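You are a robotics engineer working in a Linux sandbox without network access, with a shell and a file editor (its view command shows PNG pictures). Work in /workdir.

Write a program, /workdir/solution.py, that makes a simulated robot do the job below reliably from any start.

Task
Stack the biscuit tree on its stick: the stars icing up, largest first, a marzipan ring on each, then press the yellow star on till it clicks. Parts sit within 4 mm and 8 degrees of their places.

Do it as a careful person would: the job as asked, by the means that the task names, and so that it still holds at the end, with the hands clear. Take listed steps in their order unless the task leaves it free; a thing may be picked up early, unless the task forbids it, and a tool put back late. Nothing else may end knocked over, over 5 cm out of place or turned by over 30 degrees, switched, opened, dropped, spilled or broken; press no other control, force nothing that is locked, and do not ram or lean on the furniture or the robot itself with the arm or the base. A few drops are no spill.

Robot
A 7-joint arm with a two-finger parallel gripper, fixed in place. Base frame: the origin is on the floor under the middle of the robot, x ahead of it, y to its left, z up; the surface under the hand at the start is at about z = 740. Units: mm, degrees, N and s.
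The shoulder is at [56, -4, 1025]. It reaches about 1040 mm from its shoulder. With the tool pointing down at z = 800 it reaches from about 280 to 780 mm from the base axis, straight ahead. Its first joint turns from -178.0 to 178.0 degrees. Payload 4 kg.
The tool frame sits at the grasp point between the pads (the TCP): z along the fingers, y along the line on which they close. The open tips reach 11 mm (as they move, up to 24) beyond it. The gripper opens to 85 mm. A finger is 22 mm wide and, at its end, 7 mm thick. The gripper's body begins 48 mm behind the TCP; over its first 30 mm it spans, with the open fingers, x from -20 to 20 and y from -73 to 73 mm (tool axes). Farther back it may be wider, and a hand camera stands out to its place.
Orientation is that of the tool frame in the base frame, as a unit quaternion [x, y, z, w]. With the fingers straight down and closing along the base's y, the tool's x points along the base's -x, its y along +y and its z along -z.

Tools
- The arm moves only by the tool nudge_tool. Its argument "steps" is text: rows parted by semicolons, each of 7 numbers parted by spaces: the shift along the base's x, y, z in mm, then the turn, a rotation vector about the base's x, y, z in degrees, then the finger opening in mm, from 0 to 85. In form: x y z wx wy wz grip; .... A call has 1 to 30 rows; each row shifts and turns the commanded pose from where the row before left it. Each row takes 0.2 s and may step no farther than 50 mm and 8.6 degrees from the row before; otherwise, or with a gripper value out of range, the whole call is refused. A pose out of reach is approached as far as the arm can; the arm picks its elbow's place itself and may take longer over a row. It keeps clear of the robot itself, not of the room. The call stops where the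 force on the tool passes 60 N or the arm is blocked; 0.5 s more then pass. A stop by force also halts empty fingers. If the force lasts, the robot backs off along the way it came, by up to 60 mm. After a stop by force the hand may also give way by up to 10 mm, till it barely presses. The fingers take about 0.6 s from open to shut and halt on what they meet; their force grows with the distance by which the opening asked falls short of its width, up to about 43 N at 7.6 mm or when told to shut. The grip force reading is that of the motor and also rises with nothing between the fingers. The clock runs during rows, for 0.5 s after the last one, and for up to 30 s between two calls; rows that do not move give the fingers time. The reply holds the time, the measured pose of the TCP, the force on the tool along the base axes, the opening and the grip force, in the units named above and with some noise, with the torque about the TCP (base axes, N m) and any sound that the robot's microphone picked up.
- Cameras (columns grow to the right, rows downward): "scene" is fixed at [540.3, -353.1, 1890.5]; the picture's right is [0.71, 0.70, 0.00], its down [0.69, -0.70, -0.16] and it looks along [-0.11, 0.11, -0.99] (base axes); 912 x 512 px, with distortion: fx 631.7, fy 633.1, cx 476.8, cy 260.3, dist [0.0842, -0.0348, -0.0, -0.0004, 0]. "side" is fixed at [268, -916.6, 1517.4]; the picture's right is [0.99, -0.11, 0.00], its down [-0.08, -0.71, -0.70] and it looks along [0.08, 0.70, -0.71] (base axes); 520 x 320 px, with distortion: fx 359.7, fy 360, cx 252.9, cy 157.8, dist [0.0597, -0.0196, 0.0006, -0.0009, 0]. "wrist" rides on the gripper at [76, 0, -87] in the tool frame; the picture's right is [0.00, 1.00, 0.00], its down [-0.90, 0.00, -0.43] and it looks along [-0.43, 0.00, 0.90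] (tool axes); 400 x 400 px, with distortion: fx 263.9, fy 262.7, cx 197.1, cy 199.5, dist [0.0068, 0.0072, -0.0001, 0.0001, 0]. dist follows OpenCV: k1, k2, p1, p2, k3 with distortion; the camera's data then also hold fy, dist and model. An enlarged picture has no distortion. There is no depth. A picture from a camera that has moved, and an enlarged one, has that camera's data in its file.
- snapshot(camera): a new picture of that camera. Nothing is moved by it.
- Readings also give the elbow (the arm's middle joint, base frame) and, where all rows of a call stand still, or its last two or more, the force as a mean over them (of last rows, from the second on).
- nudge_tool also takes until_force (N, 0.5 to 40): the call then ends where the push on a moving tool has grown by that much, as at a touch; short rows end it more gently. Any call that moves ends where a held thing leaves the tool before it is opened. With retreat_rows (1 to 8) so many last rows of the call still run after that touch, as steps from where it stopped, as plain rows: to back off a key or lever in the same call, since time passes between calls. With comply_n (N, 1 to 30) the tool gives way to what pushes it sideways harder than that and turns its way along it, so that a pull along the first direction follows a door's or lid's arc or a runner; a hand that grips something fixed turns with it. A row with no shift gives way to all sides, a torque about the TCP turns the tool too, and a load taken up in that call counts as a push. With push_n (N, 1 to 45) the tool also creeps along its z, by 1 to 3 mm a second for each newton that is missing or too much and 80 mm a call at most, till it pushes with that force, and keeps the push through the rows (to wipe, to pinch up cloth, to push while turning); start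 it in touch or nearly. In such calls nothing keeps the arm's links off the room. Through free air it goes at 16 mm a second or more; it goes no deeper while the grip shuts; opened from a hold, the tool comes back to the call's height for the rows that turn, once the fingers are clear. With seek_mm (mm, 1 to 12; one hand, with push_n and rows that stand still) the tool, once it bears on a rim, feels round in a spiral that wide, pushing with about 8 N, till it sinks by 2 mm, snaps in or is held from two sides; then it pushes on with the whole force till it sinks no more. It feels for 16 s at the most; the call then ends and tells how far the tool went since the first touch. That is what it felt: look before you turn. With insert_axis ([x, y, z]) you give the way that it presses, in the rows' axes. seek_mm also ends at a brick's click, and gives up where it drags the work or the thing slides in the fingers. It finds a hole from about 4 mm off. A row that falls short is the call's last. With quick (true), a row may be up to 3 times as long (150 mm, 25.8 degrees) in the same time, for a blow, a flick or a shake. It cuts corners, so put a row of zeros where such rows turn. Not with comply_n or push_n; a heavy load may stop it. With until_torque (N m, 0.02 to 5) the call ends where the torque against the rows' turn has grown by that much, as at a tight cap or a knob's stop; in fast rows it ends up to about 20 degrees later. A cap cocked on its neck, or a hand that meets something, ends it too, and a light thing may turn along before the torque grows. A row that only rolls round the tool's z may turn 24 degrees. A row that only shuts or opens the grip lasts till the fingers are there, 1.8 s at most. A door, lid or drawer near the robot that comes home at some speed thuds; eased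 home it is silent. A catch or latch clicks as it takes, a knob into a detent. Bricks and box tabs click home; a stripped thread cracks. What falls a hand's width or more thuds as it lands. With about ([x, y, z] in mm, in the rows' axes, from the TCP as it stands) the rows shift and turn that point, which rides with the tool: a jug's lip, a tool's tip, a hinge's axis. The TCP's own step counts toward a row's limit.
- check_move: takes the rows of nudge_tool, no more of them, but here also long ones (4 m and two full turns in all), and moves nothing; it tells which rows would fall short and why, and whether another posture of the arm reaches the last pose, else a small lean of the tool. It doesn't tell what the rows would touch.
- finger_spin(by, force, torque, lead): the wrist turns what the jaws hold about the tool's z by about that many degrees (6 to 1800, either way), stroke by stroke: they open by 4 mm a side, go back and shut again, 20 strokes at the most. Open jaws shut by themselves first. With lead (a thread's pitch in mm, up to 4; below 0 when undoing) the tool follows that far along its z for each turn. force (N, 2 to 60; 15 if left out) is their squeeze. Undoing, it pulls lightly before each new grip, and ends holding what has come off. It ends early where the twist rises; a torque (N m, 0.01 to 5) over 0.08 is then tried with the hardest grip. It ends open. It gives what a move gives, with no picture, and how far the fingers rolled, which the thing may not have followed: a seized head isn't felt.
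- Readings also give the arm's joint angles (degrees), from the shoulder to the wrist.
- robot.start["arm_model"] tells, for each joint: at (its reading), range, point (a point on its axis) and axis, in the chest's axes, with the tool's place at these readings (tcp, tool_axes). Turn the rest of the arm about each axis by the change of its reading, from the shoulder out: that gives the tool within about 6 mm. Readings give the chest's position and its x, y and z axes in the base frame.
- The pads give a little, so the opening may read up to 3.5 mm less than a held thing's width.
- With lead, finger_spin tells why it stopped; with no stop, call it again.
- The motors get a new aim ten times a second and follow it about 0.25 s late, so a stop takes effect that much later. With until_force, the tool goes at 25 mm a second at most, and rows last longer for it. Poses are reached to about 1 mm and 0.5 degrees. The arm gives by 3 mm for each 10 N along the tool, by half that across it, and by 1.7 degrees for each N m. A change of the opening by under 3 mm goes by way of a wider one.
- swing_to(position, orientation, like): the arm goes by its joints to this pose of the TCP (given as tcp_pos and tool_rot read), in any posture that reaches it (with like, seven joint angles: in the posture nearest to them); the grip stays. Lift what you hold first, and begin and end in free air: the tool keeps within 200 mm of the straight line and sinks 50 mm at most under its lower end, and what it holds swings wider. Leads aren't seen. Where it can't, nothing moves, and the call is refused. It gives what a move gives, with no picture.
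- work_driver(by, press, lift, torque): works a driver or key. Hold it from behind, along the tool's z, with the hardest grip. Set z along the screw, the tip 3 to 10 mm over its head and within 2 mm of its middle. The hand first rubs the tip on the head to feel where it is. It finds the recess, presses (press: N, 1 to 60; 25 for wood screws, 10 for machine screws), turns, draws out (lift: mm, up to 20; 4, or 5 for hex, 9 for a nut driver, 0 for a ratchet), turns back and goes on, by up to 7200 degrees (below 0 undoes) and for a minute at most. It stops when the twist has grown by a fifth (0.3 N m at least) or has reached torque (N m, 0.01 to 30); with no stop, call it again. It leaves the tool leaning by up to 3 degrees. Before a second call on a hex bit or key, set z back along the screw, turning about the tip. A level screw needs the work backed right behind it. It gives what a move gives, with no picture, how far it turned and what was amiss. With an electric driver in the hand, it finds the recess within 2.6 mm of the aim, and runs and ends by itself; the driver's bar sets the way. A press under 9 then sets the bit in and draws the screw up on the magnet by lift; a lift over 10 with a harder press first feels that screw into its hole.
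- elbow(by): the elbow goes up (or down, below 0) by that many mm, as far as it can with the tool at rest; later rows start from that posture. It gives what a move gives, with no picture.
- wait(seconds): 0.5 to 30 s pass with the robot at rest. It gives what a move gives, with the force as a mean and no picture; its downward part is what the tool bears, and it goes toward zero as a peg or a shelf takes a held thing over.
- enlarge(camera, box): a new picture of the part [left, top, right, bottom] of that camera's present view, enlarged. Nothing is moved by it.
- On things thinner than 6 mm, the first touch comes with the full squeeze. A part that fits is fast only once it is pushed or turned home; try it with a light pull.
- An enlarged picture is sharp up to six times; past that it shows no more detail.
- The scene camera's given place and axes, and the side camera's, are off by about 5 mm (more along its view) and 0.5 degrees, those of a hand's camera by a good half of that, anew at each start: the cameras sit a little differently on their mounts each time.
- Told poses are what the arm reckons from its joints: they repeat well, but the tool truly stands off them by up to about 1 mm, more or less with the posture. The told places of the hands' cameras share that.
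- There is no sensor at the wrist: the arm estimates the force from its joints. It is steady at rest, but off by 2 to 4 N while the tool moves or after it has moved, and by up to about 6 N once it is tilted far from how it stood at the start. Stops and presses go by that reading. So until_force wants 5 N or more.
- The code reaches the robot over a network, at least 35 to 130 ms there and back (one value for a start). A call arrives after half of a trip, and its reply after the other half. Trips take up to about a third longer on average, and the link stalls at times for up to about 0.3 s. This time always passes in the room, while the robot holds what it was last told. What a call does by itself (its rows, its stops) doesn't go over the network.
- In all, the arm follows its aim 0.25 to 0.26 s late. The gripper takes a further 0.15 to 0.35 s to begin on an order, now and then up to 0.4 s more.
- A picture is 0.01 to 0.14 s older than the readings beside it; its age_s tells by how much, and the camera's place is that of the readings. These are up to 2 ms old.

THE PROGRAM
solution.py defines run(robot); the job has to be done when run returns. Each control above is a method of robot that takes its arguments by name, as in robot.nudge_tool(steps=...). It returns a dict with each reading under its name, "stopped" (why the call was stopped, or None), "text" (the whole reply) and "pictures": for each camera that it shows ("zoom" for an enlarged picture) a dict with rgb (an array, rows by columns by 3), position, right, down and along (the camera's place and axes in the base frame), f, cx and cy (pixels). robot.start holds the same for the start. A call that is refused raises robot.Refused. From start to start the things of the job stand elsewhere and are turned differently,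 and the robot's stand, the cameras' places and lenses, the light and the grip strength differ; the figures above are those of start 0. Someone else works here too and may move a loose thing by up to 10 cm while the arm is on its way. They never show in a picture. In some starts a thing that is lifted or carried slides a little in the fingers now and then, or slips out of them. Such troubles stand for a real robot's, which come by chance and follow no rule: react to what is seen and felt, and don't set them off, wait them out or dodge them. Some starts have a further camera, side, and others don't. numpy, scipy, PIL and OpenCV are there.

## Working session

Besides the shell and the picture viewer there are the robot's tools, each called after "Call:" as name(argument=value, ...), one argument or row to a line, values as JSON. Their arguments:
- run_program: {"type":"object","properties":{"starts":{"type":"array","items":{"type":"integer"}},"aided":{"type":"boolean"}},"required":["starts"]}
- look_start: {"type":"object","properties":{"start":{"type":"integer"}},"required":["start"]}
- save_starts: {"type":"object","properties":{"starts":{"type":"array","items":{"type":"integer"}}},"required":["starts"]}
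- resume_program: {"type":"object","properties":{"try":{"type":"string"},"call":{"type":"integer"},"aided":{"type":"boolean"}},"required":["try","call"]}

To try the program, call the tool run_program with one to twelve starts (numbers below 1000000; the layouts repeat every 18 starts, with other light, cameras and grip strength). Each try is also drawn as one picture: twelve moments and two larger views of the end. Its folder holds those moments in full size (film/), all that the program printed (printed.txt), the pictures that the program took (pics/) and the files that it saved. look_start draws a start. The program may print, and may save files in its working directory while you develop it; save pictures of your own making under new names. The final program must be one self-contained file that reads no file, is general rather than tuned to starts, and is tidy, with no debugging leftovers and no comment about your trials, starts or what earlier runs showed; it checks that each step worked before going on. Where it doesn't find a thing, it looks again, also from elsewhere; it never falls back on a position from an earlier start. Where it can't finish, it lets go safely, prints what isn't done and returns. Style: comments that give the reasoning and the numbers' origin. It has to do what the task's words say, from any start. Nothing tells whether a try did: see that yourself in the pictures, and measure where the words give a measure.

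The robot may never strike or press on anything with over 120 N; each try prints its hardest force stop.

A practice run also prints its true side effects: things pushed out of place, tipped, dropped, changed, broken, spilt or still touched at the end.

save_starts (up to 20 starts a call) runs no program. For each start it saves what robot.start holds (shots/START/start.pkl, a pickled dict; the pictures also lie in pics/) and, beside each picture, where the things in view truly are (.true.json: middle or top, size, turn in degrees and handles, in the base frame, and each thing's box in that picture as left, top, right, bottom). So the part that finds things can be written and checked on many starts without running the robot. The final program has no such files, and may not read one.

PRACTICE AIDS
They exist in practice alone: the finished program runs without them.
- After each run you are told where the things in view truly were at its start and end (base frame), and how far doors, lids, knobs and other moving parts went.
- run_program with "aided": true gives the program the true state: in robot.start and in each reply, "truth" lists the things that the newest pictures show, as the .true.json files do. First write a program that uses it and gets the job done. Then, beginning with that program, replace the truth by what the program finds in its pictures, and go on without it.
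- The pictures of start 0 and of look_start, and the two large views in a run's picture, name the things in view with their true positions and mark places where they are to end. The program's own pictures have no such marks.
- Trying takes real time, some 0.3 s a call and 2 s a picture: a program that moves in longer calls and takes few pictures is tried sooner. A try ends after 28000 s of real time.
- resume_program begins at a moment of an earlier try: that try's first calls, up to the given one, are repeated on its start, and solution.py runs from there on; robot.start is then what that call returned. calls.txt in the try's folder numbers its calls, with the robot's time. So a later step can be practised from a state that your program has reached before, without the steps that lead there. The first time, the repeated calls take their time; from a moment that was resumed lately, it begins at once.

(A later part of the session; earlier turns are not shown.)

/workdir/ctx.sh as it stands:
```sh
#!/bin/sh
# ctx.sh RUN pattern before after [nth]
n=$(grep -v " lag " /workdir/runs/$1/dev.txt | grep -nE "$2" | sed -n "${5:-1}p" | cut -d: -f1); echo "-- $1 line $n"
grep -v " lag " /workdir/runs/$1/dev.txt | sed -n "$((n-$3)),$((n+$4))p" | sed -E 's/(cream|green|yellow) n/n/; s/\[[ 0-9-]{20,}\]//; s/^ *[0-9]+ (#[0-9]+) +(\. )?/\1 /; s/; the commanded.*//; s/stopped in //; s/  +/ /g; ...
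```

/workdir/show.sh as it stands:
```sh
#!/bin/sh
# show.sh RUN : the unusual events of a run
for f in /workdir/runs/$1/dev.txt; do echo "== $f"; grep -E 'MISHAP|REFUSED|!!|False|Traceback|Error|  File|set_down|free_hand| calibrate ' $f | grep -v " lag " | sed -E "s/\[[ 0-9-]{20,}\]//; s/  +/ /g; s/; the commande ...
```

```bash
cd /workdir && ./show.sh '026_start7' 170 | grep -vE "free_hand|add False|calibrate|sees_seated" | tail -n +5; for s in 0 7 10 11 14 16; do echo -n "$s: "; sed -n 2p runs/026_start$s/dev.txt | sed -E 's/.* g ([0-9.]+ [0-9.]+).*/\1/' | tr '\n' '|';  grep -B2 " take " runs/026_start$s/dev.txt | grep " g " | sed -E 's/.* g ([0-9.]+) ([0-9.]+).*/\1:\2/' | head -22| tr '\n' ' '; echo; done; W=110 ./ctx.sh 026_start11 "close on it" 8 0 1; W=130 ./ctx.sh 026_start11 "be made out" 12 0 1;  W=110 ./ctx.sh 026_start0 "slipped" 12 4 1; W=110 ./ctx.sh 026_start10 "close on it" 15 0 1
```

```text
 432 #295 MISHAP take a move was cut short (stopped in row 5: the held thing left the tool) | 106_reach_for_6 green n2 m0.88 p[735.8 111.4 760.2] d[-0.2 0.2 0.3] tilt27.1
 870 #584 set_down None
 913 #610 . nudge [565.9, -196.9, 958.4] F [-3.3, -0.7, 3.2] g 8.8 32.7 !! heard: snap
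0: 0.0 34.5|57.1:12.3 57.1:12.7 22.3:1.4 22.3:2.0 52.0:13.0 52.0:11.6 22.8:2.7 22.8:2.6 46.8:12.5 46.8:13.3 22.8:1.3 22.8:1.3 42.0:11.9 42.0:12.1 22.8:1.1 22.8:0.3 36.8:12.3 36.8:12.4 23.2:3.3 23.2:3.3 31.9:12.6 31.9:12.9 
7: 0.0 26.9|56.8:10.1 56.8:9.9 57.2:12.2 57.2:12.8 23.2:1.3 22.8:1.3 52.0:13.0 52.0:12.4 23.2:2.4 23.2:1.4 47.2:13.0 47.2:13.1 23.2:2.7 23.2:2.7 42.0:12.2 38.0:0.0 42.0:12.9 42.0:12.6 23.2:2.0 23.2:1.9 68.0:12.4 68.0:13.1 
10: 0.0 30.8|56.8:15.6 56.8:15.6 23.1:3.6 23.1:3.2 52.0:16.6 52.0:16.8 23.1:4.1 23.1:4.4 47.3:16.5 47.3:16.5 22.8:2.1 22.8:2.2 23.1:3.7 23.1:3.8 23.1:2.2 23.1:2.4 42.0:16.7 42.0:16.7 23.1:1.7 23.1:2.4 68.0:16.8 68.0:17.5 
11: 0.0 18.7|56.8:11.0 57.2:11.5 56.8:11.3 56.8:11.3 57.2:11.3 56.8:11.2 56.8:10.7 57.2:11.0 56.8:10.2 56.8:11.2 22.8:2.1 22.8:1.5 52.0:11.4 52.0:11.2 23.6:2.0 23.6:2.1 46.8:11.2 46.8:11.1 23.6:2.0 23.6:2.2 42.0:11.2 42.0:10.7 
14: 0.0 35.4|57.3:12.7 57.3:12.4 57.3:12.3 57.3:12.9 23.2:2.5 23.2:2.2 52.0:12.1 52.0:11.9 22.3:2.2 22.3:2.4 47.1:11.7 47.1:11.7 22.8:2.0 22.8:1.6 42.1:12.1 42.1:12.5 22.8:1.3 22.8:1.8 68.1:12.3 68.1:12.4 23.2:4.0 23.2:3.8 
16: 0.0 28.3|56.8:16.1 56.8:16.1 23.1:1.9 22.8:2.0 52.0:17.0 52.0:16.9 23.5:2.5 23.5:3.0 47.3:15.7 47.3:15.4 23.1:1.5 23.1:1.7 42.2:15.6 42.2:15.9 23.1:1.0 23.1:1.3 36.7:15.9 32.6:0.1 68.0:16.7 68.0:16.9 23.1:2.0 23.1:1.6 
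-- 026_start11 line 706
#600 reach_for 196_reach_for_14 pale n2 m0.74 p[360.4 -416. 781.4] d[0. -0. 0.1] tilt0.2 ERR[-0.6 0. 0.4] t0
#601 nudge [375.9, -412.8, 856.7] F [0.1, -0.5, -1.2] g 52.4 0.0 
#602 nudge [375.9, -412.8, 856.8] F [0.2, -0.4, -1.2] g 52.4 0.0 
#603 nudge [375.7, -413.2, 812.2] F [-0.3, 0.5, -0.4] g 52.4 0.0 
#604 nudge [375.8, -413.2, 812.4] F [-0.4, 0.4, -0.6] g 32.4 0.1 
#605 nudge [375.8, -413.2, 812.4] F [-0.4, 0.5, -0.7] g 32.4 0.0 
#606 nudge [375.8, -413.2, 812.4] F [-0.1, 0.6, -0.9] g 52.4 0.1 
#607 nudge [375.8, -413.2, 812.4] F [-0.3, 0.5, -0.9] g 52.4 0.1 
#607 MISHAP take the fingers didn't close on it properly | 196_reach_for_14 pale n2 m0.74 p[360.4 -416. 781.4]
-- 026_start11 line 47
#38 nudge [521.7, -11.4, 872.9] F [0.5, -1.1, 0.2] g 85.2 0.0 
#39 nudge [521.3, -12.1, 807.9] F [0.0, 0.6, 1.1] g 85.2 0.1 
#40 reach_for 19_reach_for_0 n2 m0.99 p[487.4 -39.9 744.9] d[-0.2 -0.1 -0. ] tilt0.1 ERR[-0.6 0.1 -0.1] t0
#41 nudge [521.1, -11.6, 807.5] F [-0.2, 0.4, 0.4] g 68.4 0.0 
#42 nudge [521.1, -11.6, 807.6] F [0.0, 0.1, 0.4] g 68.4 0.0 
#43 nudge [521.5, -12.0, 763.2] F [0.1, -1.4, 2.8] g 68.4 0.1 
#44 nudge [521.5, -12.0, 763.1] F [0.5, -1.1, 2.2] g 56.8 11.2 
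#45 nudge [521.5, -12.0, 763.1] F [0.2, -0.9, 2.1] g 56.8 11.0 
#46 nudge [521.2, -12.0, 808.7] F [1.2, -0.4, 0.2] g 57.2 11.5 
#46 take 19_reach_for_0 n2 m0.99 p[487.4 -39.9 744.9] d[-0.2 -0.1 -0. ] tilt0.1 ERR[-0.6 0.1 -0.1] t0
#47 follow_stand [578.9 -183.2 927.8] 20_follow_stand_0 red n1 m0.75 p[578.9 -183.2 739.8] d[-0.1 0. -0. ] tilt0.0 ERR[-0.1 -0.2 -
#48 nudge [591.8, -141.4, 996.1] F [0.3, 0.2, -0.7] g 56.8 10.6 
#49 MISHAP sight it can't be made out in the fingers | 21_sight_0 n10 m0.11 p[573.3 -159.5 943.8] d[-10.8 -10. 6. ] tilt67.6 ERR[-
-- 026_start0 line 287
#235 nudge [477.1, -98.4, 878.0] F [0.4, 3.4, -1.3] g 85.2 0.0 
#236 nudge [476.2, -98.0, 811.7] F [2.3, 1.8, -0.5] g 85.2 0.1 
#237 reach_for 87_reach_for_5 n2 m0.81 p[473.4 -102.4 745.8] d[-0.2 0.8 -0.2] tilt0.5 ERR[-0.6 -0.4 -0.2] t0
#238 nudge [476.0, -98.3, 812.1] F [1.7, 1.3, -1.5] g 35.2 0.1 
#239 nudge [476.0, -98.3, 812.1] F [1.5, 1.5, -1.6] g 35.2 0.0 
#240 nudge [475.9, -97.8, 766.5] F [0.6, 1.5, 0.6] g 35.2 0.1 
#241 nudge [475.9, -97.8, 766.6] F [1.1, 1.6, 0.4] g 22.8 1.5 
#242 nudge [475.9, -97.7, 766.6] F [0.9, 1.7, 0.4] g 22.8 1.3 
#243 nudge [475.7, -97.7, 812.3] F [0.8, 2.1, -1.0] g 22.8 1.3 
#243 take 87_reach_for_5 n2 m0.81 p[473.4 -102.4 745.8] d[-0.2 0.8 -0.2] tilt0.5 ERR[-0.6 -0.4 -0.2] t0
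#244 follow_stand [581.6 -172. 927.9] 88_follow_stand_5 red n1 m0.94 p[581.7 -171.9 739.9] d[0.1 0.1 -0. ] til
#245 nudge [582.2, -166.1, 968.8] F [0.7, 1.9, -0.9] g 22.8 0.3 
#245 MISHAP sight it slipped out of the fingers | 88_follow_stand_5 red n1 m0.94 p[581.7 -171.9 739.9] d[0.1 0
#245 MISHAP over_tip it slipped out of the fingers | 88_follow_stand_5 red n1 m0.94 p[581.7 -171.9 739.9] d[0.
#245 PRINT ring 3: it slipped out of the fingers
#246 nudge [582.3, -166.0, 969.5] F [0.7, 1.1, -0.9] g 33.6 0.1 
#247 nudge [582.3, -166.0, 969.4] F [0.5, 1.2, -0.8] g 33.6 0.0 
-- 026_start10 line 638
#526 plan star 48 cost 8.5 lean 40 width 27 q[-10. 61. 0. 74. 58. 46. 68.]
#527 nudge [678.4, -296.3, 876.0] F [1.0, -0.9, -1.1] g 85.2 0.0 
#528 nudge [678.0, -297.2, 811.0] F [0.4, -1.3, 0.4] g 85.2 0.1 
#529 reach_for 175_reach_for_12 n2 m0.75 p[687.7 -325.4 744.7] d[0.5 0.1 -0.2] tilt0.3 ERR[-0.3 0.6 -0.3] t0
#530 nudge [677.8, -297.4, 811.2] F [0.9, -1.3, 0.0] g 37.6 0.0 
#531 nudge [677.7, -297.4, 811.1] F [0.9, -1.1, 0.0] g 37.6 0.0 
#532 nudge [678.4, -297.1, 766.8] F [0.3, -0.9, 1.0] g 37.6 0.0 
#533 nudge [678.6, -296.8, 767.1] F [-0.1, -0.4, 1.2] g 23.6 0.1 
#534 nudge [678.5, -296.9, 766.9] F [-0.1, -0.6, 1.0] g 23.6 0.1 
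#535 nudge [678.5, -296.8, 766.9] F [0.0, -0.6, -0.1] g 37.6 0.1 
#536 nudge [678.5, -296.8, 766.9] F [0.0, -0.6, 0.1] g 37.6 0.2 
#537 nudge [678.5, -296.8, 766.9] F [-0.5, -0.4, -0.3] g 22.4 0.1 
#538 nudge [678.5, -296.8, 766.9] F [-0.5, -0.5, -0.5] g 22.4 0.0 
#539 nudge [678.5, -296.8, 766.9] F [-0.5, -0.4, -0.6] g 37.6 0.1 
#540 nudge [678.5, -296.8, 766.9] F [-0.4, -0.4, -0.5] g 37.6 0.0 
#540 MISHAP take the fingers didn't close on it properly | 175_reach_for_12 n2 m0.75 p[687.7 -325.4 744.7] d[0
```

```bash
cd /workdir && grep -E '#2(3[2-9]|4[0-5]) ' runs/026_start10/dev.txt | grep -v " lag " | sed -E 's/  +/ /g' | cut -c1-420; grep -E "#53 " runs/025_start17/dev.txt | sed -E 's/  +/ /g'| cut -c1-300; grep -h "out of reach" runs/0{11,14,16,20,24,26}*/dev.txt | grep nudge | sed -E 's/  +/ /g; s/out of reach, approached as far as the arm can//' | cut -c1-170
```

```text
 322 #232 . nudge [425.5, -655.1, 811.9] F [1.8, -0.3, -0.9] g 34.9 0.0 [-70 62 7 57 -47 52 -93] 
 323 #233 . nudge [425.5, -655.1, 811.9] F [1.7, -0.3, -0.9] g 34.9 0.1 [-70 62 7 57 -47 52 -93] 
 324 #234 . nudge [425.4, -655.7, 767.7] F [0.7, -0.3, 0.0] g 34.9 0.1 [-69 65 7 59 -49 47 -93] 
 326 #235 . nudge [425.4, -655.7, 767.5] F [0.7, -0.6, 0.2] g 23.1 0.1 [-69 65 7 59 -49 47 -93] 
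 327 #236 . nudge [425.4, -655.7, 767.6] F [0.8, -0.6, 0.0] g 23.1 0.1 [-69 65 7 59 -49 47 -93] 
 328 #237 . nudge [425.4, -655.7, 767.6] F [1.0, -0.6, 0.1] g 35.2 0.0 [-69 65 7 59 -49 47 -93] 
 329 #238 . nudge [425.4, -655.7, 767.6] F [0.8, -0.8, 0.0] g 35.2 0.0 [-69 65 7 59 -49 47 -93] 
 330 #239 . nudge [425.4, -655.7, 767.6] F [0.9, -0.7, 0.1] g 22.8 1.8 [-69 65 7 59 -49 47 -93] 
 331 #240 . nudge [425.4, -655.7, 767.6] F [0.9, -0.6, 0.1] g 22.8 2.1 [-69 65 7 59 -49 47 -93] 
 332 #241 . nudge [425.3, -655.1, 812.7] F [1.3, -0.1, -1.9] g 22.8 2.2 [-68 61 9 58 -47 51 -96] 
 334 #241 take 88_reach_for_5 cream n2 m1.00 p[ 430.1 -656.8 745.9] d[-0.5 -0.6 -0.1] tilt0.6 ERR[ 0.1 0.2 -0.1] t0
 334 #242 follow_stand [ 362.1 -481. 927.6] 89_follow_stand_5 red n1 m1.00 p[ 361.8 -480.9 739.6] d[-0.4 0. 0. ] tilt0.0 ERR[-0.2 0.1 -0.4] t0
 334 #243 . nudge [426.0, -518.6, 1063.0] F [-0.2, 0.6, -1.0] g 22.8 1.9 [-57 60 5 5 -10 118 -26] 
 340 #244 . nudge [425.8, -518.2, 1064.6] F [0.3, 1.1, -0.5] g 22.8 2.1 [-57 60 5 4 -10 119 -26] !! out of reach, approached as far as the arm can: row 1 (row 1: joint 6 at its end (1 is at the shoulder); short by 21.0 mm and 1.0 degrees)
 341 #244 MISHAP over_tip a move was cut short (out of reach) | 89_follow_stand_5 red n1 m1.00 p[ 361.8 -480.9 739.6] d[-0.4 0. 0. ] tilt0.0 ERR[-0.2 0.1 -0.4] t0
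 341 #244 PRINT ring 3: a move was cut short (out of reach)
 341 #245 . nudge [419.2, -522.7, 1060.8] F [-0.6, 1.3, -0.7] g 22.8 1.7 [-58 60 2 4 -9 118 -27] !! out of reach, approached as far as the arm can: row 12 (row 12: joint 6 at its end (1 is at the shoulder); short by 6.0 mm and 0.0 degrees)
 345 #245 MISHAP set_down a move was cut short (out of reach) | 89_follow_stand_5 red n1 m1.00 p[ 361.8 -480.9 739.6] d[-0.4 0. 0. ] tilt0.0 ERR[-0.2 0.1 -0.4] t0
 345 #245 PRINT laying it down: a move was cut short (out of reach)
 86 #53 . nudge [519.9, 164.1, 957.8] F [-3.7, 0.8, -0.1] g 81.1 0.1 [ -2 64 -33 39 -1 118 -121] !! out of reach, approached as far as the arm can: row 4 (row 4: joint 6 at its end (1 is at the shoulder); short by 17.0 mm and 0.0 degrees)
 340 #244 . nudge [425.8, -518.2, 1064.6] F [0.3, 1.1, -0.5] g 22.8 2.1 [-57 60 5 4 -10 119 -26] !! : row 1 (row 1: joint 6 at its end (1 is at the shoulder); short by 21
 341 #245 . nudge [419.2, -522.7, 1060.8] F [-0.6, 1.3, -0.7] g 22.8 1.7 [-58 60 2 4 -9 118 -27] !! : row 12 (row 12: joint 6 at its end (1 is at the shoulder); short by 
 345 #246 . nudge [417.4, -524.5, 1061.1] F [-0.4, 1.0, -1.1] g 22.8 1.8 [-59 60 2 4 -9 119 -28] !! : row 1 (row 1: joint 6 at its end (1 is at the shoulder); short by 12
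 345 #247 . nudge [414.6, -526.3, 1060.5] F [0.7, -0.1, -0.9] g 22.8 2.2 [-59 60 2 5 -9 118 -28] !! : row 1 (row 1: joint 6 at its end (1 is at the shoulder); short by 12
 348 #250 . nudge [414.5, -526.2, 1061.7] F [0.0, 0.7, -0.2] g 33.7 0.0 [-59 60 2 4 -9 118 -28] !! : row 1 (row 1: joint 6 at its end (1 is at the shoulder); short by 9.0
```

```bash
cd /workdir && wc -l src/*.py && cat src/a_shapes.py src/b_vision.py
```

```text
  190 src/a_shapes.py
  246 src/b_vision.py
  241 src/c_finding.py
  350 src/d_planning.py
   89 src/e_hand.py
  574 src/f_job.py
 1690 total
"""Stack the biscuit tree: seven stars, largest first, a marzipan ring on each, then the yellow star.

Every part is found in the overview, measured with the hand camera by fitting its outline, taken with the
hand leaning so that the stick can pass the gripper's body, measured again in the fingers, threaded, lowered
to its seat and looked at there. Units are mm, degrees and N. A pose is a rotation R and a position p.
"""
from collections import namedtuple
from functools import lru_cache
from itertools import combinations

import cv2
import numpy as np
from scipy.linalg import block_diag
from scipy.optimize import least_squares
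from scipy.spatial.transform import Rotation

# ---------------------------------------------------------------------------------------------- sizes
# The things' sizes are measured from enlarged pictures; the counter's height is the given one.
COUNTER = 740.0
BOARD = np.array([290.0, 220.0, 18.0])
BOARD_RIM = 5.0                                 # the wood that shows around the paper
BASE_RADIUS, BASE_HEIGHT = 70.0, 20.0
STICK_RADIUS, STICK_TOP = 4.0, 188.0            # the top is counted from the stand's foot
STAR_SIZES = (108, 98, 88, 78, 68, 58, 48)      # from point to point
STAR_THICK = 10.0
RING_SIZE, RING_THICK = 24.0, 12.0
TOPPER_SIZE, TOPPER_HEIGHT = 41.0, 47.0         # "topper" is the yellow star
TOPPER_PLATE = 9.0                              # its thickness
TOPPER_SEAT = 175.5                             # its foot above the stand's foot once it is home

# The hand camera's nominal mount, from its data sheet: 25.5 degrees towards the fingers.
CAMERA_P = np.array([76.3, 0.0, -86.3])
CAMERA_R = np.array([[0, 1, 0], [-0.90259, 0, -0.43051], [-0.43051, 0, 0.90259]]).T
PAD_HALF, FULL_OPEN = 11.0, 85.0
REACH = 1100.0                                  # no part lies farther from the base than the fingertips get
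UP = np.array([0.0, 0.0, 1.0])

Part = namedtuple("Part", "kind size height overturned", defaults=[False])
RING = Part("ring", RING_SIZE, RING_THICK)
TOPPER = Part("topper", TOPPER_SIZE, TOPPER_HEIGHT)
STARS = [Part("star", size, STAR_THICK) for size in STAR_SIZES]
LARGE_STARS = STARS[:4]                         # too wide for the fingers, so they are held by their edge
TREE = [part for star in STARS for part in (star, RING)] + [TOPPER]


# ---------------------------------------------------------------------------------------------- poses
class Pose:
    def __init__(self, R=np.eye(3), p=(0, 0, 0)):
        self.R, self.p = np.array(R, float), np.array(p, float)

    def __matmul__(self, other):
        return Pose(self.R @ other.R, self.R @ other.p + self.p)

    def __call__(self, points):
        return np.asarray(points) @ self.R.T + self.p

    def inv(self):
        return Pose(self.R.T, -self.R.T @ self.p)

    def moved(self, shift):
        return Pose(self.R, self.p + shift)


def turn(vector):
    return cv2.Rodrigues(np.radians(np.array(vector, float)))[0]


def turn_of(R):
    return Rotation.from_matrix(R).as_rotvec(degrees=True)


def rx(angle):
    return turn([angle, 0, 0])


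def ry(angle):
    return turn([0, angle, 0])


def rz(angle):
    return turn([0, 0, angle])


def norm(vector):
    return np.linalg.norm(vector, axis=-1)


def unit(vector):
    return vector / (norm(vector)[..., None] + 1e-12)


def wrap(angle):
    return (angle + 180) % 360 - 180


def bearing(vector):
    return np.degrees(np.arctan2(vector[..., 1], vector[..., 0]))


def angle_between(a, b):
    return np.degrees(np.arctan2(norm(np.cross(a, b)), a @ b))


def tipping(a, b):
    """The least rotation that takes direction a to direction b."""
    return turn(unit(np.cross(a, b)) * angle_between(a, b))


# ---------------------------------------------------------------------------------------------- shapes
# A shape is a list of (colour, convex pieces); what is fitted is the outline of each colour's pieces.
def lathe(profile, sides=32):
    a = np.arange(sides) * 2 * np.pi / sides
    return np.vstack([np.c_[r * np.cos(a), r * np.sin(a), np.full(sides, z)] for r, z in profile])


def prism(outline, *levels):
    return np.array([[x, y, z] for z in levels for x, y in outline], float)


def ball(centre, radius):
    corners = np.mgrid[-1:2, -1:2, -1:2].reshape(3, -1).T
    return centre + radius * unit(corners)


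def star_flank(size):
    """The two ends of one side of the point that lies along +x: its notch, and its 4 mm wide blunt tip."""
    notch = 0.267 * size
    return np.array([notch * 0.866, notch * 0.5]), np.array([size / 2, 2.0])


def star_point(notch, tip, *levels):
    return prism([(0, 0), notch, tip, (tip[0], -tip[1]), (notch[0], -notch[1])], *levels)


@lru_cache(None)
def shape_of(part):
    if part.kind == "ring":
        return [("cream", [lathe([(11.2, -6), (12.05, -5.1), (12.05, 5.1), (11.2, 6)])])]
    if part.kind == "topper":                   # all edges are bevelled by about 1 mm
        point = np.vstack([star_point((8.1, 5.9), (20.5, 1.4), -3.6, 3.6), star_point((7.2, 5.2), (19.6, 0.8), -4.5, 4.5)])
        plate = [point @ (rx(90) @ rz(90 + 72 * i)).T + [0, 0, 3] for i in range(5)]
        socket = lathe([(9.2, -23.3), (9.9, -22.6), (9.9, -8.2), (8.5, -6.7)])
        return [("pale yellow", plate + [socket])]                       # its edges pale where they blur into paper
    notch, tip = star_flank(part.size)
    biscuit = np.vstack([star_point(notch - [0.1, 0.05], tip - [0.2, 0], -3.8, 4.0),
                         star_point(notch - [1.3, 0.75], tip - [1.3, 0.7], -4.9, 5.1)])
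    icing = star_point(notch - [2.1, 1.2], tip - [4.7, 1.2], 5.0)                            # it leaves a border free
    layers = [("wood", biscuit)] if part.overturned else [("green", icing), ("baked", biscuit)]
    return [(colour, [point @ rz(60 * i).T for i in range(6)]) for colour, point in layers]


def stick_shape(length):
    """So much of the stick's upper end, from its tip."""
    return [("wood", [lathe([(STICK_RADIUS, -length), (STICK_RADIUS, -2.4), (2.2, 0)], 48)])]


BASE_SHAPE = [("red", [lathe([(BASE_RADIUS, 1), (BASE_RADIUS, BASE_HEIGHT - 2), (BASE_RADIUS - 2, BASE_HEIGHT)], 48)])]


def tip_reach(opening):
    """How far the fingertips stand beyond the TCP. They swing on 57 mm links: 11 mm open, 24 mm shut."""
    return np.sqrt(57.15 ** 2 - (opening / 2 - 4.9) ** 2) - 33.0 + opening / FULL_OPEN


def block(xs, ys, *levels):
    return prism([(x, y) for x in xs for y in ys], *levels)


def pad_pieces(opening):
    """The finger pads in the tool frame, each 22 x 38 x 7 mm."""
    tip, half = tip_reach(opening), opening / 2
    return [block((PAD_HALF, -PAD_HALF), (s * half, s * (half + 7)), tip, tip - 38) for s in (1, -1)]


def finger_pieces(opening):
    """What hides things from the hand camera: the pads, the fingers behind them and the palm."""
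    tip, half = tip_reach(opening), opening / 2
    pieces = pad_pieces(opening) + [block((20, -20), (45, -45), -48, -60)]
    for s in (1, -1):
        pieces += [block((8, -8), (s * (half + 6), s * (half + 13)), tip - 8, tip - 38),
                   np.vstack([block((18, -18), (s * half, s * (half + 28)), tip - 38),
                              block((20, -20), (s * (half / 2 + 3), s * (half + 36)), -60)])]
    return pieces


def body_pieces():
    """The rest of the hand: knuckles, the box on its back, the two cameras and the wrist."""
    camera = [[x, y, z] for x, z in ((64, -95), (76, -116), (98, -104), (87, -83)) for y in (21, -21)]
    return [block((20, -20), (68, -68), -55, -100), block((-55, 32), (17, -17), -81, -119), np.array(camera, float),
            block((30, 79), (45, -45), -141, -163), lathe([(38, -100), (48, -170), (48, -350)], 8)]


# ---------------------------------------------------------------------------------------------- pictures
def ramp(value, low, high):
    return np.clip((value - low) / (high - low), 0, 1)


def sample(image, uv):
    uv = uv.astype(np.float32)
    return cv2.remap(image, uv[..., 0], uv[..., 1], cv2.INTER_LINEAR, borderMode=cv2.BORDER_REPLICATE)


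def disc(diameter):
    size = 2 * int(diameter / 2) + 1
    return cv2.getStructuringElement(cv2.MORPH_ELLIPSE, (size, size))


def told_camera(picture):
    axes = np.array([picture["right"], picture["down"], picture["along"]]).T
    return Pose(Rotation.from_matrix(axes).as_matrix(), picture["position"])


class View:
    """A picture with its camera. Colours are judged by log ratios, which exposure leaves alone."""

    def __init__(self, picture, camera, cast=(0, 0)):
        self.camera = camera
        self.f = np.array([picture["f"], picture.get("fy", picture["f"])])
        self.centre = np.array([picture["cx"], picture["cy"]]) - 0.5      # told from the first pixel's corner
        self.k = picture.get("dist", (0, 0))[:2]
        self.rgb = cv2.GaussianBlur(np.asarray(picture["rgb"], np.float32), (0, 0), 0.7)
        log = np.log(self.rgb + 8)                                        # the 8 quietens grain in the dark
        self.redness = log[..., 0] - log[..., 1] - np.float32(cast[0])
        self.yellowness = log[..., 1] - log[..., 2] - np.float32(cast[1])
        self.size = np.array(self.rgb.shape[1::-1])
        self.hidden = np.zeros(self.rgb.shape[:2], np.uint8)
        self.colours = {}

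    def colour(self, name):
        """How well each pixel matches a material, 0 to 1. Limits lie midway between the materials' colours."""
        if name not in self.colours:
            a, b = self.redness, self.yellowness
            lemon = 0.5 * b - a                    # about 0 for wood and for warm light, 0.08 for marzipan
            self.colours[name] = {
                "green": lambda: ramp(-a, 0.06, 0.22) * ramp(b, 0.03, 0.12),
                "red": lambda: ramp(a - 1.5 * np.abs(b), 0.1, 0.25),
                "cream": lambda: ramp(b, 0.07, 0.14) * ramp(lemon, 0.015, 0.05) * ramp(a, -0.12, -0.06)
                * ramp(-b, -1.1, -0.8),
                "yellow": lambda: ramp(lemon, 0.16, 0.28) * ramp(a, -0.12, -0.04),
                "pale yellow": lambda: ramp(lemon, 0.04, 0.12) * ramp(b, 0.25, 0.45) * ramp(a, -0.12, -0.04),
                "wood": lambda: ramp(b, 0.1, 0.22) * ramp(a, 0.02, 0.08),
                "baked": lambda: ramp(b, 0.15, 0.3),
                "crust": lambda: ramp(a + b, 0.42, 0.56) * ramp(a, 0.06, 0.12) * ramp(-np.abs(lemon - 0.04), -0.2, -0.14),
            }[name]().astype(np.float32)
        return self.colours[name]

    def depth(self, points):
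        return (np.asarray(points) - self.camera.p) @ self.camera.R[:, 2]

    def scale(self, point):
        """Pixels to the millimetre at a point."""
        return self.f[0] / max(self.depth(point), 1.0)

    def project(self, points, camera=None):
        local = (camera or self.camera).inv()(points)
        xy = local[..., :2] / np.maximum(local[..., 2:], 1.0)
        r2 = np.minimum((xy ** 2).sum(-1, keepdims=True), 1.5)
        return self.centre + self.f * xy * (1 + self.k[0] * r2 + self.k[1] * r2 ** 2)

    def on_level(self, uv, z):
        """Where the rays through these pixels meet the level z."""
        xy = seen = (np.asarray(uv, float) - self.centre) / self.f
        for _ in range(4):
            r2 = (xy ** 2).sum(-1, keepdims=True)
            xy = seen / (1 + self.k[0] * r2 + self.k[1] * r2 ** 2)
        ray = xy @ self.camera.R[:, :2].T + self.camera.R[:, 2]
        return self.camera.p + ray * (z - self.camera.p[2]) / np.minimum(ray[..., 2:], -1e-3)

    def box(self, points):
        """A square of the picture that holds these points; none is so small that it is enlarged over six times."""
        uv, full = self.project(points), self.size.min()
        side = int(np.clip(np.ptp(uv, axis=0).max(), full / 6, full))
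        corner = np.clip((uv.min(0) + uv.max(0) - side) / 2, 0, self.size - side).astype(int)
        return [*corner.tolist(), *(corner + side).tolist()]

    def paint(self, pieces, mask=None):
        mask = np.zeros_like(self.hidden) if mask is None else mask
        for piece in pieces:
            uv = np.clip(self.project(piece), -4000, 4000)
            cv2.fillConvexPoly(mask, cv2.convexHull(np.round(uv * 8).astype(np.int32)), 1, shift=3)
        return mask

    def hide(self, pieces):
        self.paint(pieces, self.hidden)

    def lookup(self, mask, uv):
        u, v = np.moveaxis(np.clip(np.round(uv), 0, self.size - 1).astype(int), -1, 0)
        return mask[v, u]

    def shows(self, uv, border=3):
        return ((uv >= border) & (uv < self.size - border)).all(-1) & (self.lookup(self.hidden, uv) == 0)

    def blobs(self, mask):
        """The pixels (column, row) of each connected patch."""
        count, labels, stats, _ = cv2.connectedComponentsWithStats(mask.astype(np.uint8))
        for i in range(1, count):
            left, top, width, height, area = stats[i]
            if area >= 10:
                yield np.argwhere(labels[top:top + height, left:left + width] == i)[:, ::-1] + [left, top]

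    def grey_cast(self, around):
        """The colour cast, from the grey counter and the white paper that fill most of the work area."""
        grid = np.mgrid[-250:250:8, -250:250:8, 0:1].reshape(3, -1).T + around
        uv = self.project(grid)
        uv = uv[self.shows(uv)]
        rgb = self.lookup(self.rgb, uv)
        uv = uv[(rgb.min(1) > 25) & (rgb.max(1) < 245)]
        return [np.median(self.lookup(ratio, uv)) for ratio in (self.redness, self.yellowness)]


# ---------------------------------------------------------------------------------------------- outline fit
def outline(view, pieces):
    """Points, 3 px apart or more, on the visible outline of a union of convex pieces, with outward normals."""
    points, normals = [], []
    for piece in pieces:
        uv = view.project(piece)
        hull = cv2.convexHull(uv.astype(np.float32), returnPoints=False)[:, 0]
        after = np.roll(hull, -1)
        side = uv[after] - uv[hull]
        ends = np.r_[0, np.cumsum(norm(side))]
        along = np.arange(0.5, ends[-1], max(3.0, ends[-1] / 200))
        i = np.searchsorted(ends, along) - 1
        share = (along - ends[i]) / norm(side)[i]
        near, far = view.depth(piece[hull[i]]), view.depth(piece[after[i]])
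        share = (share * near / (share * near + (1 - share) * far))[:, None]      # undo the perspective
        points.append(piece[hull[i]] * (1 - share) + piece[after[i]] * share)
        normals.append(unit(side[i][:, ::-1] * [1, -1]))
    points, normals = np.vstack(points), np.vstack(normals)
    uv = view.project(points)
    keep = view.shows(uv + 2 * normals) & view.shows(uv - 2 * normals)
    if len(pieces) > 1:
        keep &= view.lookup(view.paint(pieces), uv + 1.8 * normals) == 0
    return points[keep], normals[keep]


def find_edges(view, shape, pose, reach):
    """Search across the expected outline for the real one: a sharp step that has the thing's colour inside.

    Returns the outline's points, their normals, the pixels found, and which points found any."""
    result = []
    steps = np.arange(-reach - 4.0, reach + 5.0)
    for colour, pieces in shape:
        points, normals = outline(view, [pose(piece) for piece in pieces])
        if len(points) == 0:
            continue
        uv = view.project(points)
        line = uv[:, None] + steps[:, None] * normals[:, None]
        rgb, match = sample(view.rgb, line), sample(view.colour(colour), line)
        slope = norm(np.roll(rgb, -1, 1) - np.roll(rgb, 1, 1))
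        inside = np.maximum(np.roll(match, 1, 1), (np.roll(match, 2, 1) + np.roll(match, 3, 1)) / 2)
        outside = np.minimum(np.roll(match, -2, 1), np.roll(match, -3, 1))
        peak = (slope >= np.roll(slope, 1, 1)) & (slope > np.roll(slope, -1, 1))
        # The polished counter mirrors things, so the same colour outside weakens an edge but doesn't rule it out.
        score = peak * slope / (slope + 15) * inside * (1 - 0.7 * outside) * view.shows(line)
        score *= (np.abs(steps) <= reach) * (1 - 0.3 * (steps / reach) ** 2)
        rows, best = np.arange(len(uv)), np.clip(score.argmax(1), 1, len(steps) - 2)
        before, at, behind = (slope[rows, best + d] for d in (-1, 0, 1))
        offset = steps[best] + np.clip(0.5 * (behind - before) / np.maximum(2 * at - before - behind, 1e-3), -1, 1)
        result.append((points, normals, uv + offset[:, None] * normals, score[rows, best] > 0.12))
    if not result:
        return np.zeros((0, 3)), np.zeros((0, 2)), np.zeros((0, 2)), np.zeros(0, bool)
    return [np.concatenate(column) for column in zip(*result)]


def off_outline(uv, pixels):
    """How far pixels lie outside the convex outline of the points uv."""
    hull = uv[cv2.convexHull(uv.astype(np.float32), returnPoints=False)[:, 0]]
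    normals = unit((np.roll(hull, -1, 0) - hull)[:, ::-1] * [1, -1])
    return (pixels @ normals.T - (hull * normals).sum(1)).max(1)


def spread(shift, turning, axes=np.eye(3)):
    """A pose's covariance from standard deviations (mm, degrees) along and about the given axes."""
    both = np.kron(np.eye(2), axes)
    return both @ np.diag(np.r_[np.ones(3) * shift, np.ones(3) * turning] ** 2) @ both.T


Fit = namedtuple("Fit", "pose cov match")       # match: the share of the outline that lies on a real edge


def best_of(fits):
    return max(fits, key=lambda found: found.match)


def centred(view, shape, pose, search):
    """Slide a shape across the view, by up to search mm, to where it best covers its colour."""
    colour, pieces = shape[0]
    scale = view.scale(pose.p)
    reach = int(min(search * scale, 150)) + 1
    inside = view.paint([pose(piece) for piece in pieces])
    template = 2 * inside.astype(np.float32) - cv2.dilate(inside, disc(min(6 * scale, 30) + 2))
    evidence = np.pad((view.colour(colour) - 0.5) * (view.hidden == 0), reach)
    score = cv2.matchTemplate(evidence, template, cv2.TM_CCORR)
    offsets = np.moveaxis(np.indices(score.shape)[::-1], 0, -1) - reach
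    shift = offsets.reshape(-1, 2)[(score - 0.1 * norm(offsets)).argmax()]
    return pose.moved(view.camera.R[:, :2] @ shift / scale)


def fit(view, shape, guess, cov, search, slack=2.5):
    """Move a shape from a guess, known within cov, until its outline lies on the picture's edges.

    The guess may be search mm off across the view; once centred, its outline may be slack mm off."""
    scale = view.scale(guess.p)
    # A seventh unknown: blur and glare move all edges in or out a little, which is not to be read as distance.
    prior, swell = np.linalg.inv(block_diag(cov, (0.4 + 0.04 * scale) ** 2)), 0.0
    pose = centred(view, shape, guess, search) if search else guess
    close = max(1.0, 0.25 * scale)               # px; the shapes are true to about a quarter of a millimetre
    for reach in np.geomspace(np.clip(slack * scale, 3 * close, 60), 3 * close, 7).round().astype(int):
        points, normals, edges, found = find_edges(view, shape, pose, reach)
        if found.sum() < 8:
            return Fit(guess, cov, 0.0)
        local, normals, edges = pose.inv()(points[found]), normals[found], edges[found]
        for softness in (reach / 2, reach / 3, reach / 5):
            points = pose(local)
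            miss = ((edges - view.project(points)) * normals).sum(1) - swell
            seen = view.camera.inv()(points)
            pull = np.c_[normals, -(normals * seen[:, :2]).sum(1) / seen[:, 2]] * view.f[0] / seen[:, 2:]
            pull = pull @ view.camera.R.T
            J = np.c_[pull, np.radians(np.cross(points - pose.p, pull)), np.ones(len(pull))]
            # Neighbouring edge points err alike, so together they count as 30 independent ones.
            weight = min(1, 30 / len(miss)) / (softness ** 2 + miss ** 2) * 4
            information = prior + J.T @ (J * weight[:, None])
            drift = np.r_[pose.p - guess.p, turn_of(pose.R @ guess.R.T), swell]
            step = np.linalg.solve(information, J.T @ (weight * miss) - prior @ drift)
            pose, swell = Pose(turn(step[3:6]) @ pose.R, pose.p + step[:3]), swell + step[6]
    miss = ((edges - view.project(pose(local))) * normals).sum(1) - np.clip(swell, -close, close)
    return Fit(pose, np.linalg.inv(information)[:6, :6], (np.abs(miss) < close).sum() / len(found))


def refit(view, part, guess, cov, search, slack=2.5):
    """A fit for a part whose distance is well known. Should it look 0.4 mm larger, that hardly moves it nearer."""
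    ray = np.r_[guess.p - view.camera.p, 0, 0, 0] * 0.4 / (part.size / 2)
    unsure = np.outer(ray, ray)
    found = fit(view, shape_of(part), guess, cov + unsure, search, slack)
    drift = np.r_[found.pose.p - guess.p, turn_of(found.pose.R @ guess.R.T)]
    return found._replace(pose=found.pose.moved(-(unsure @ np.linalg.solve(cov + unsure, drift))[:3]))
```

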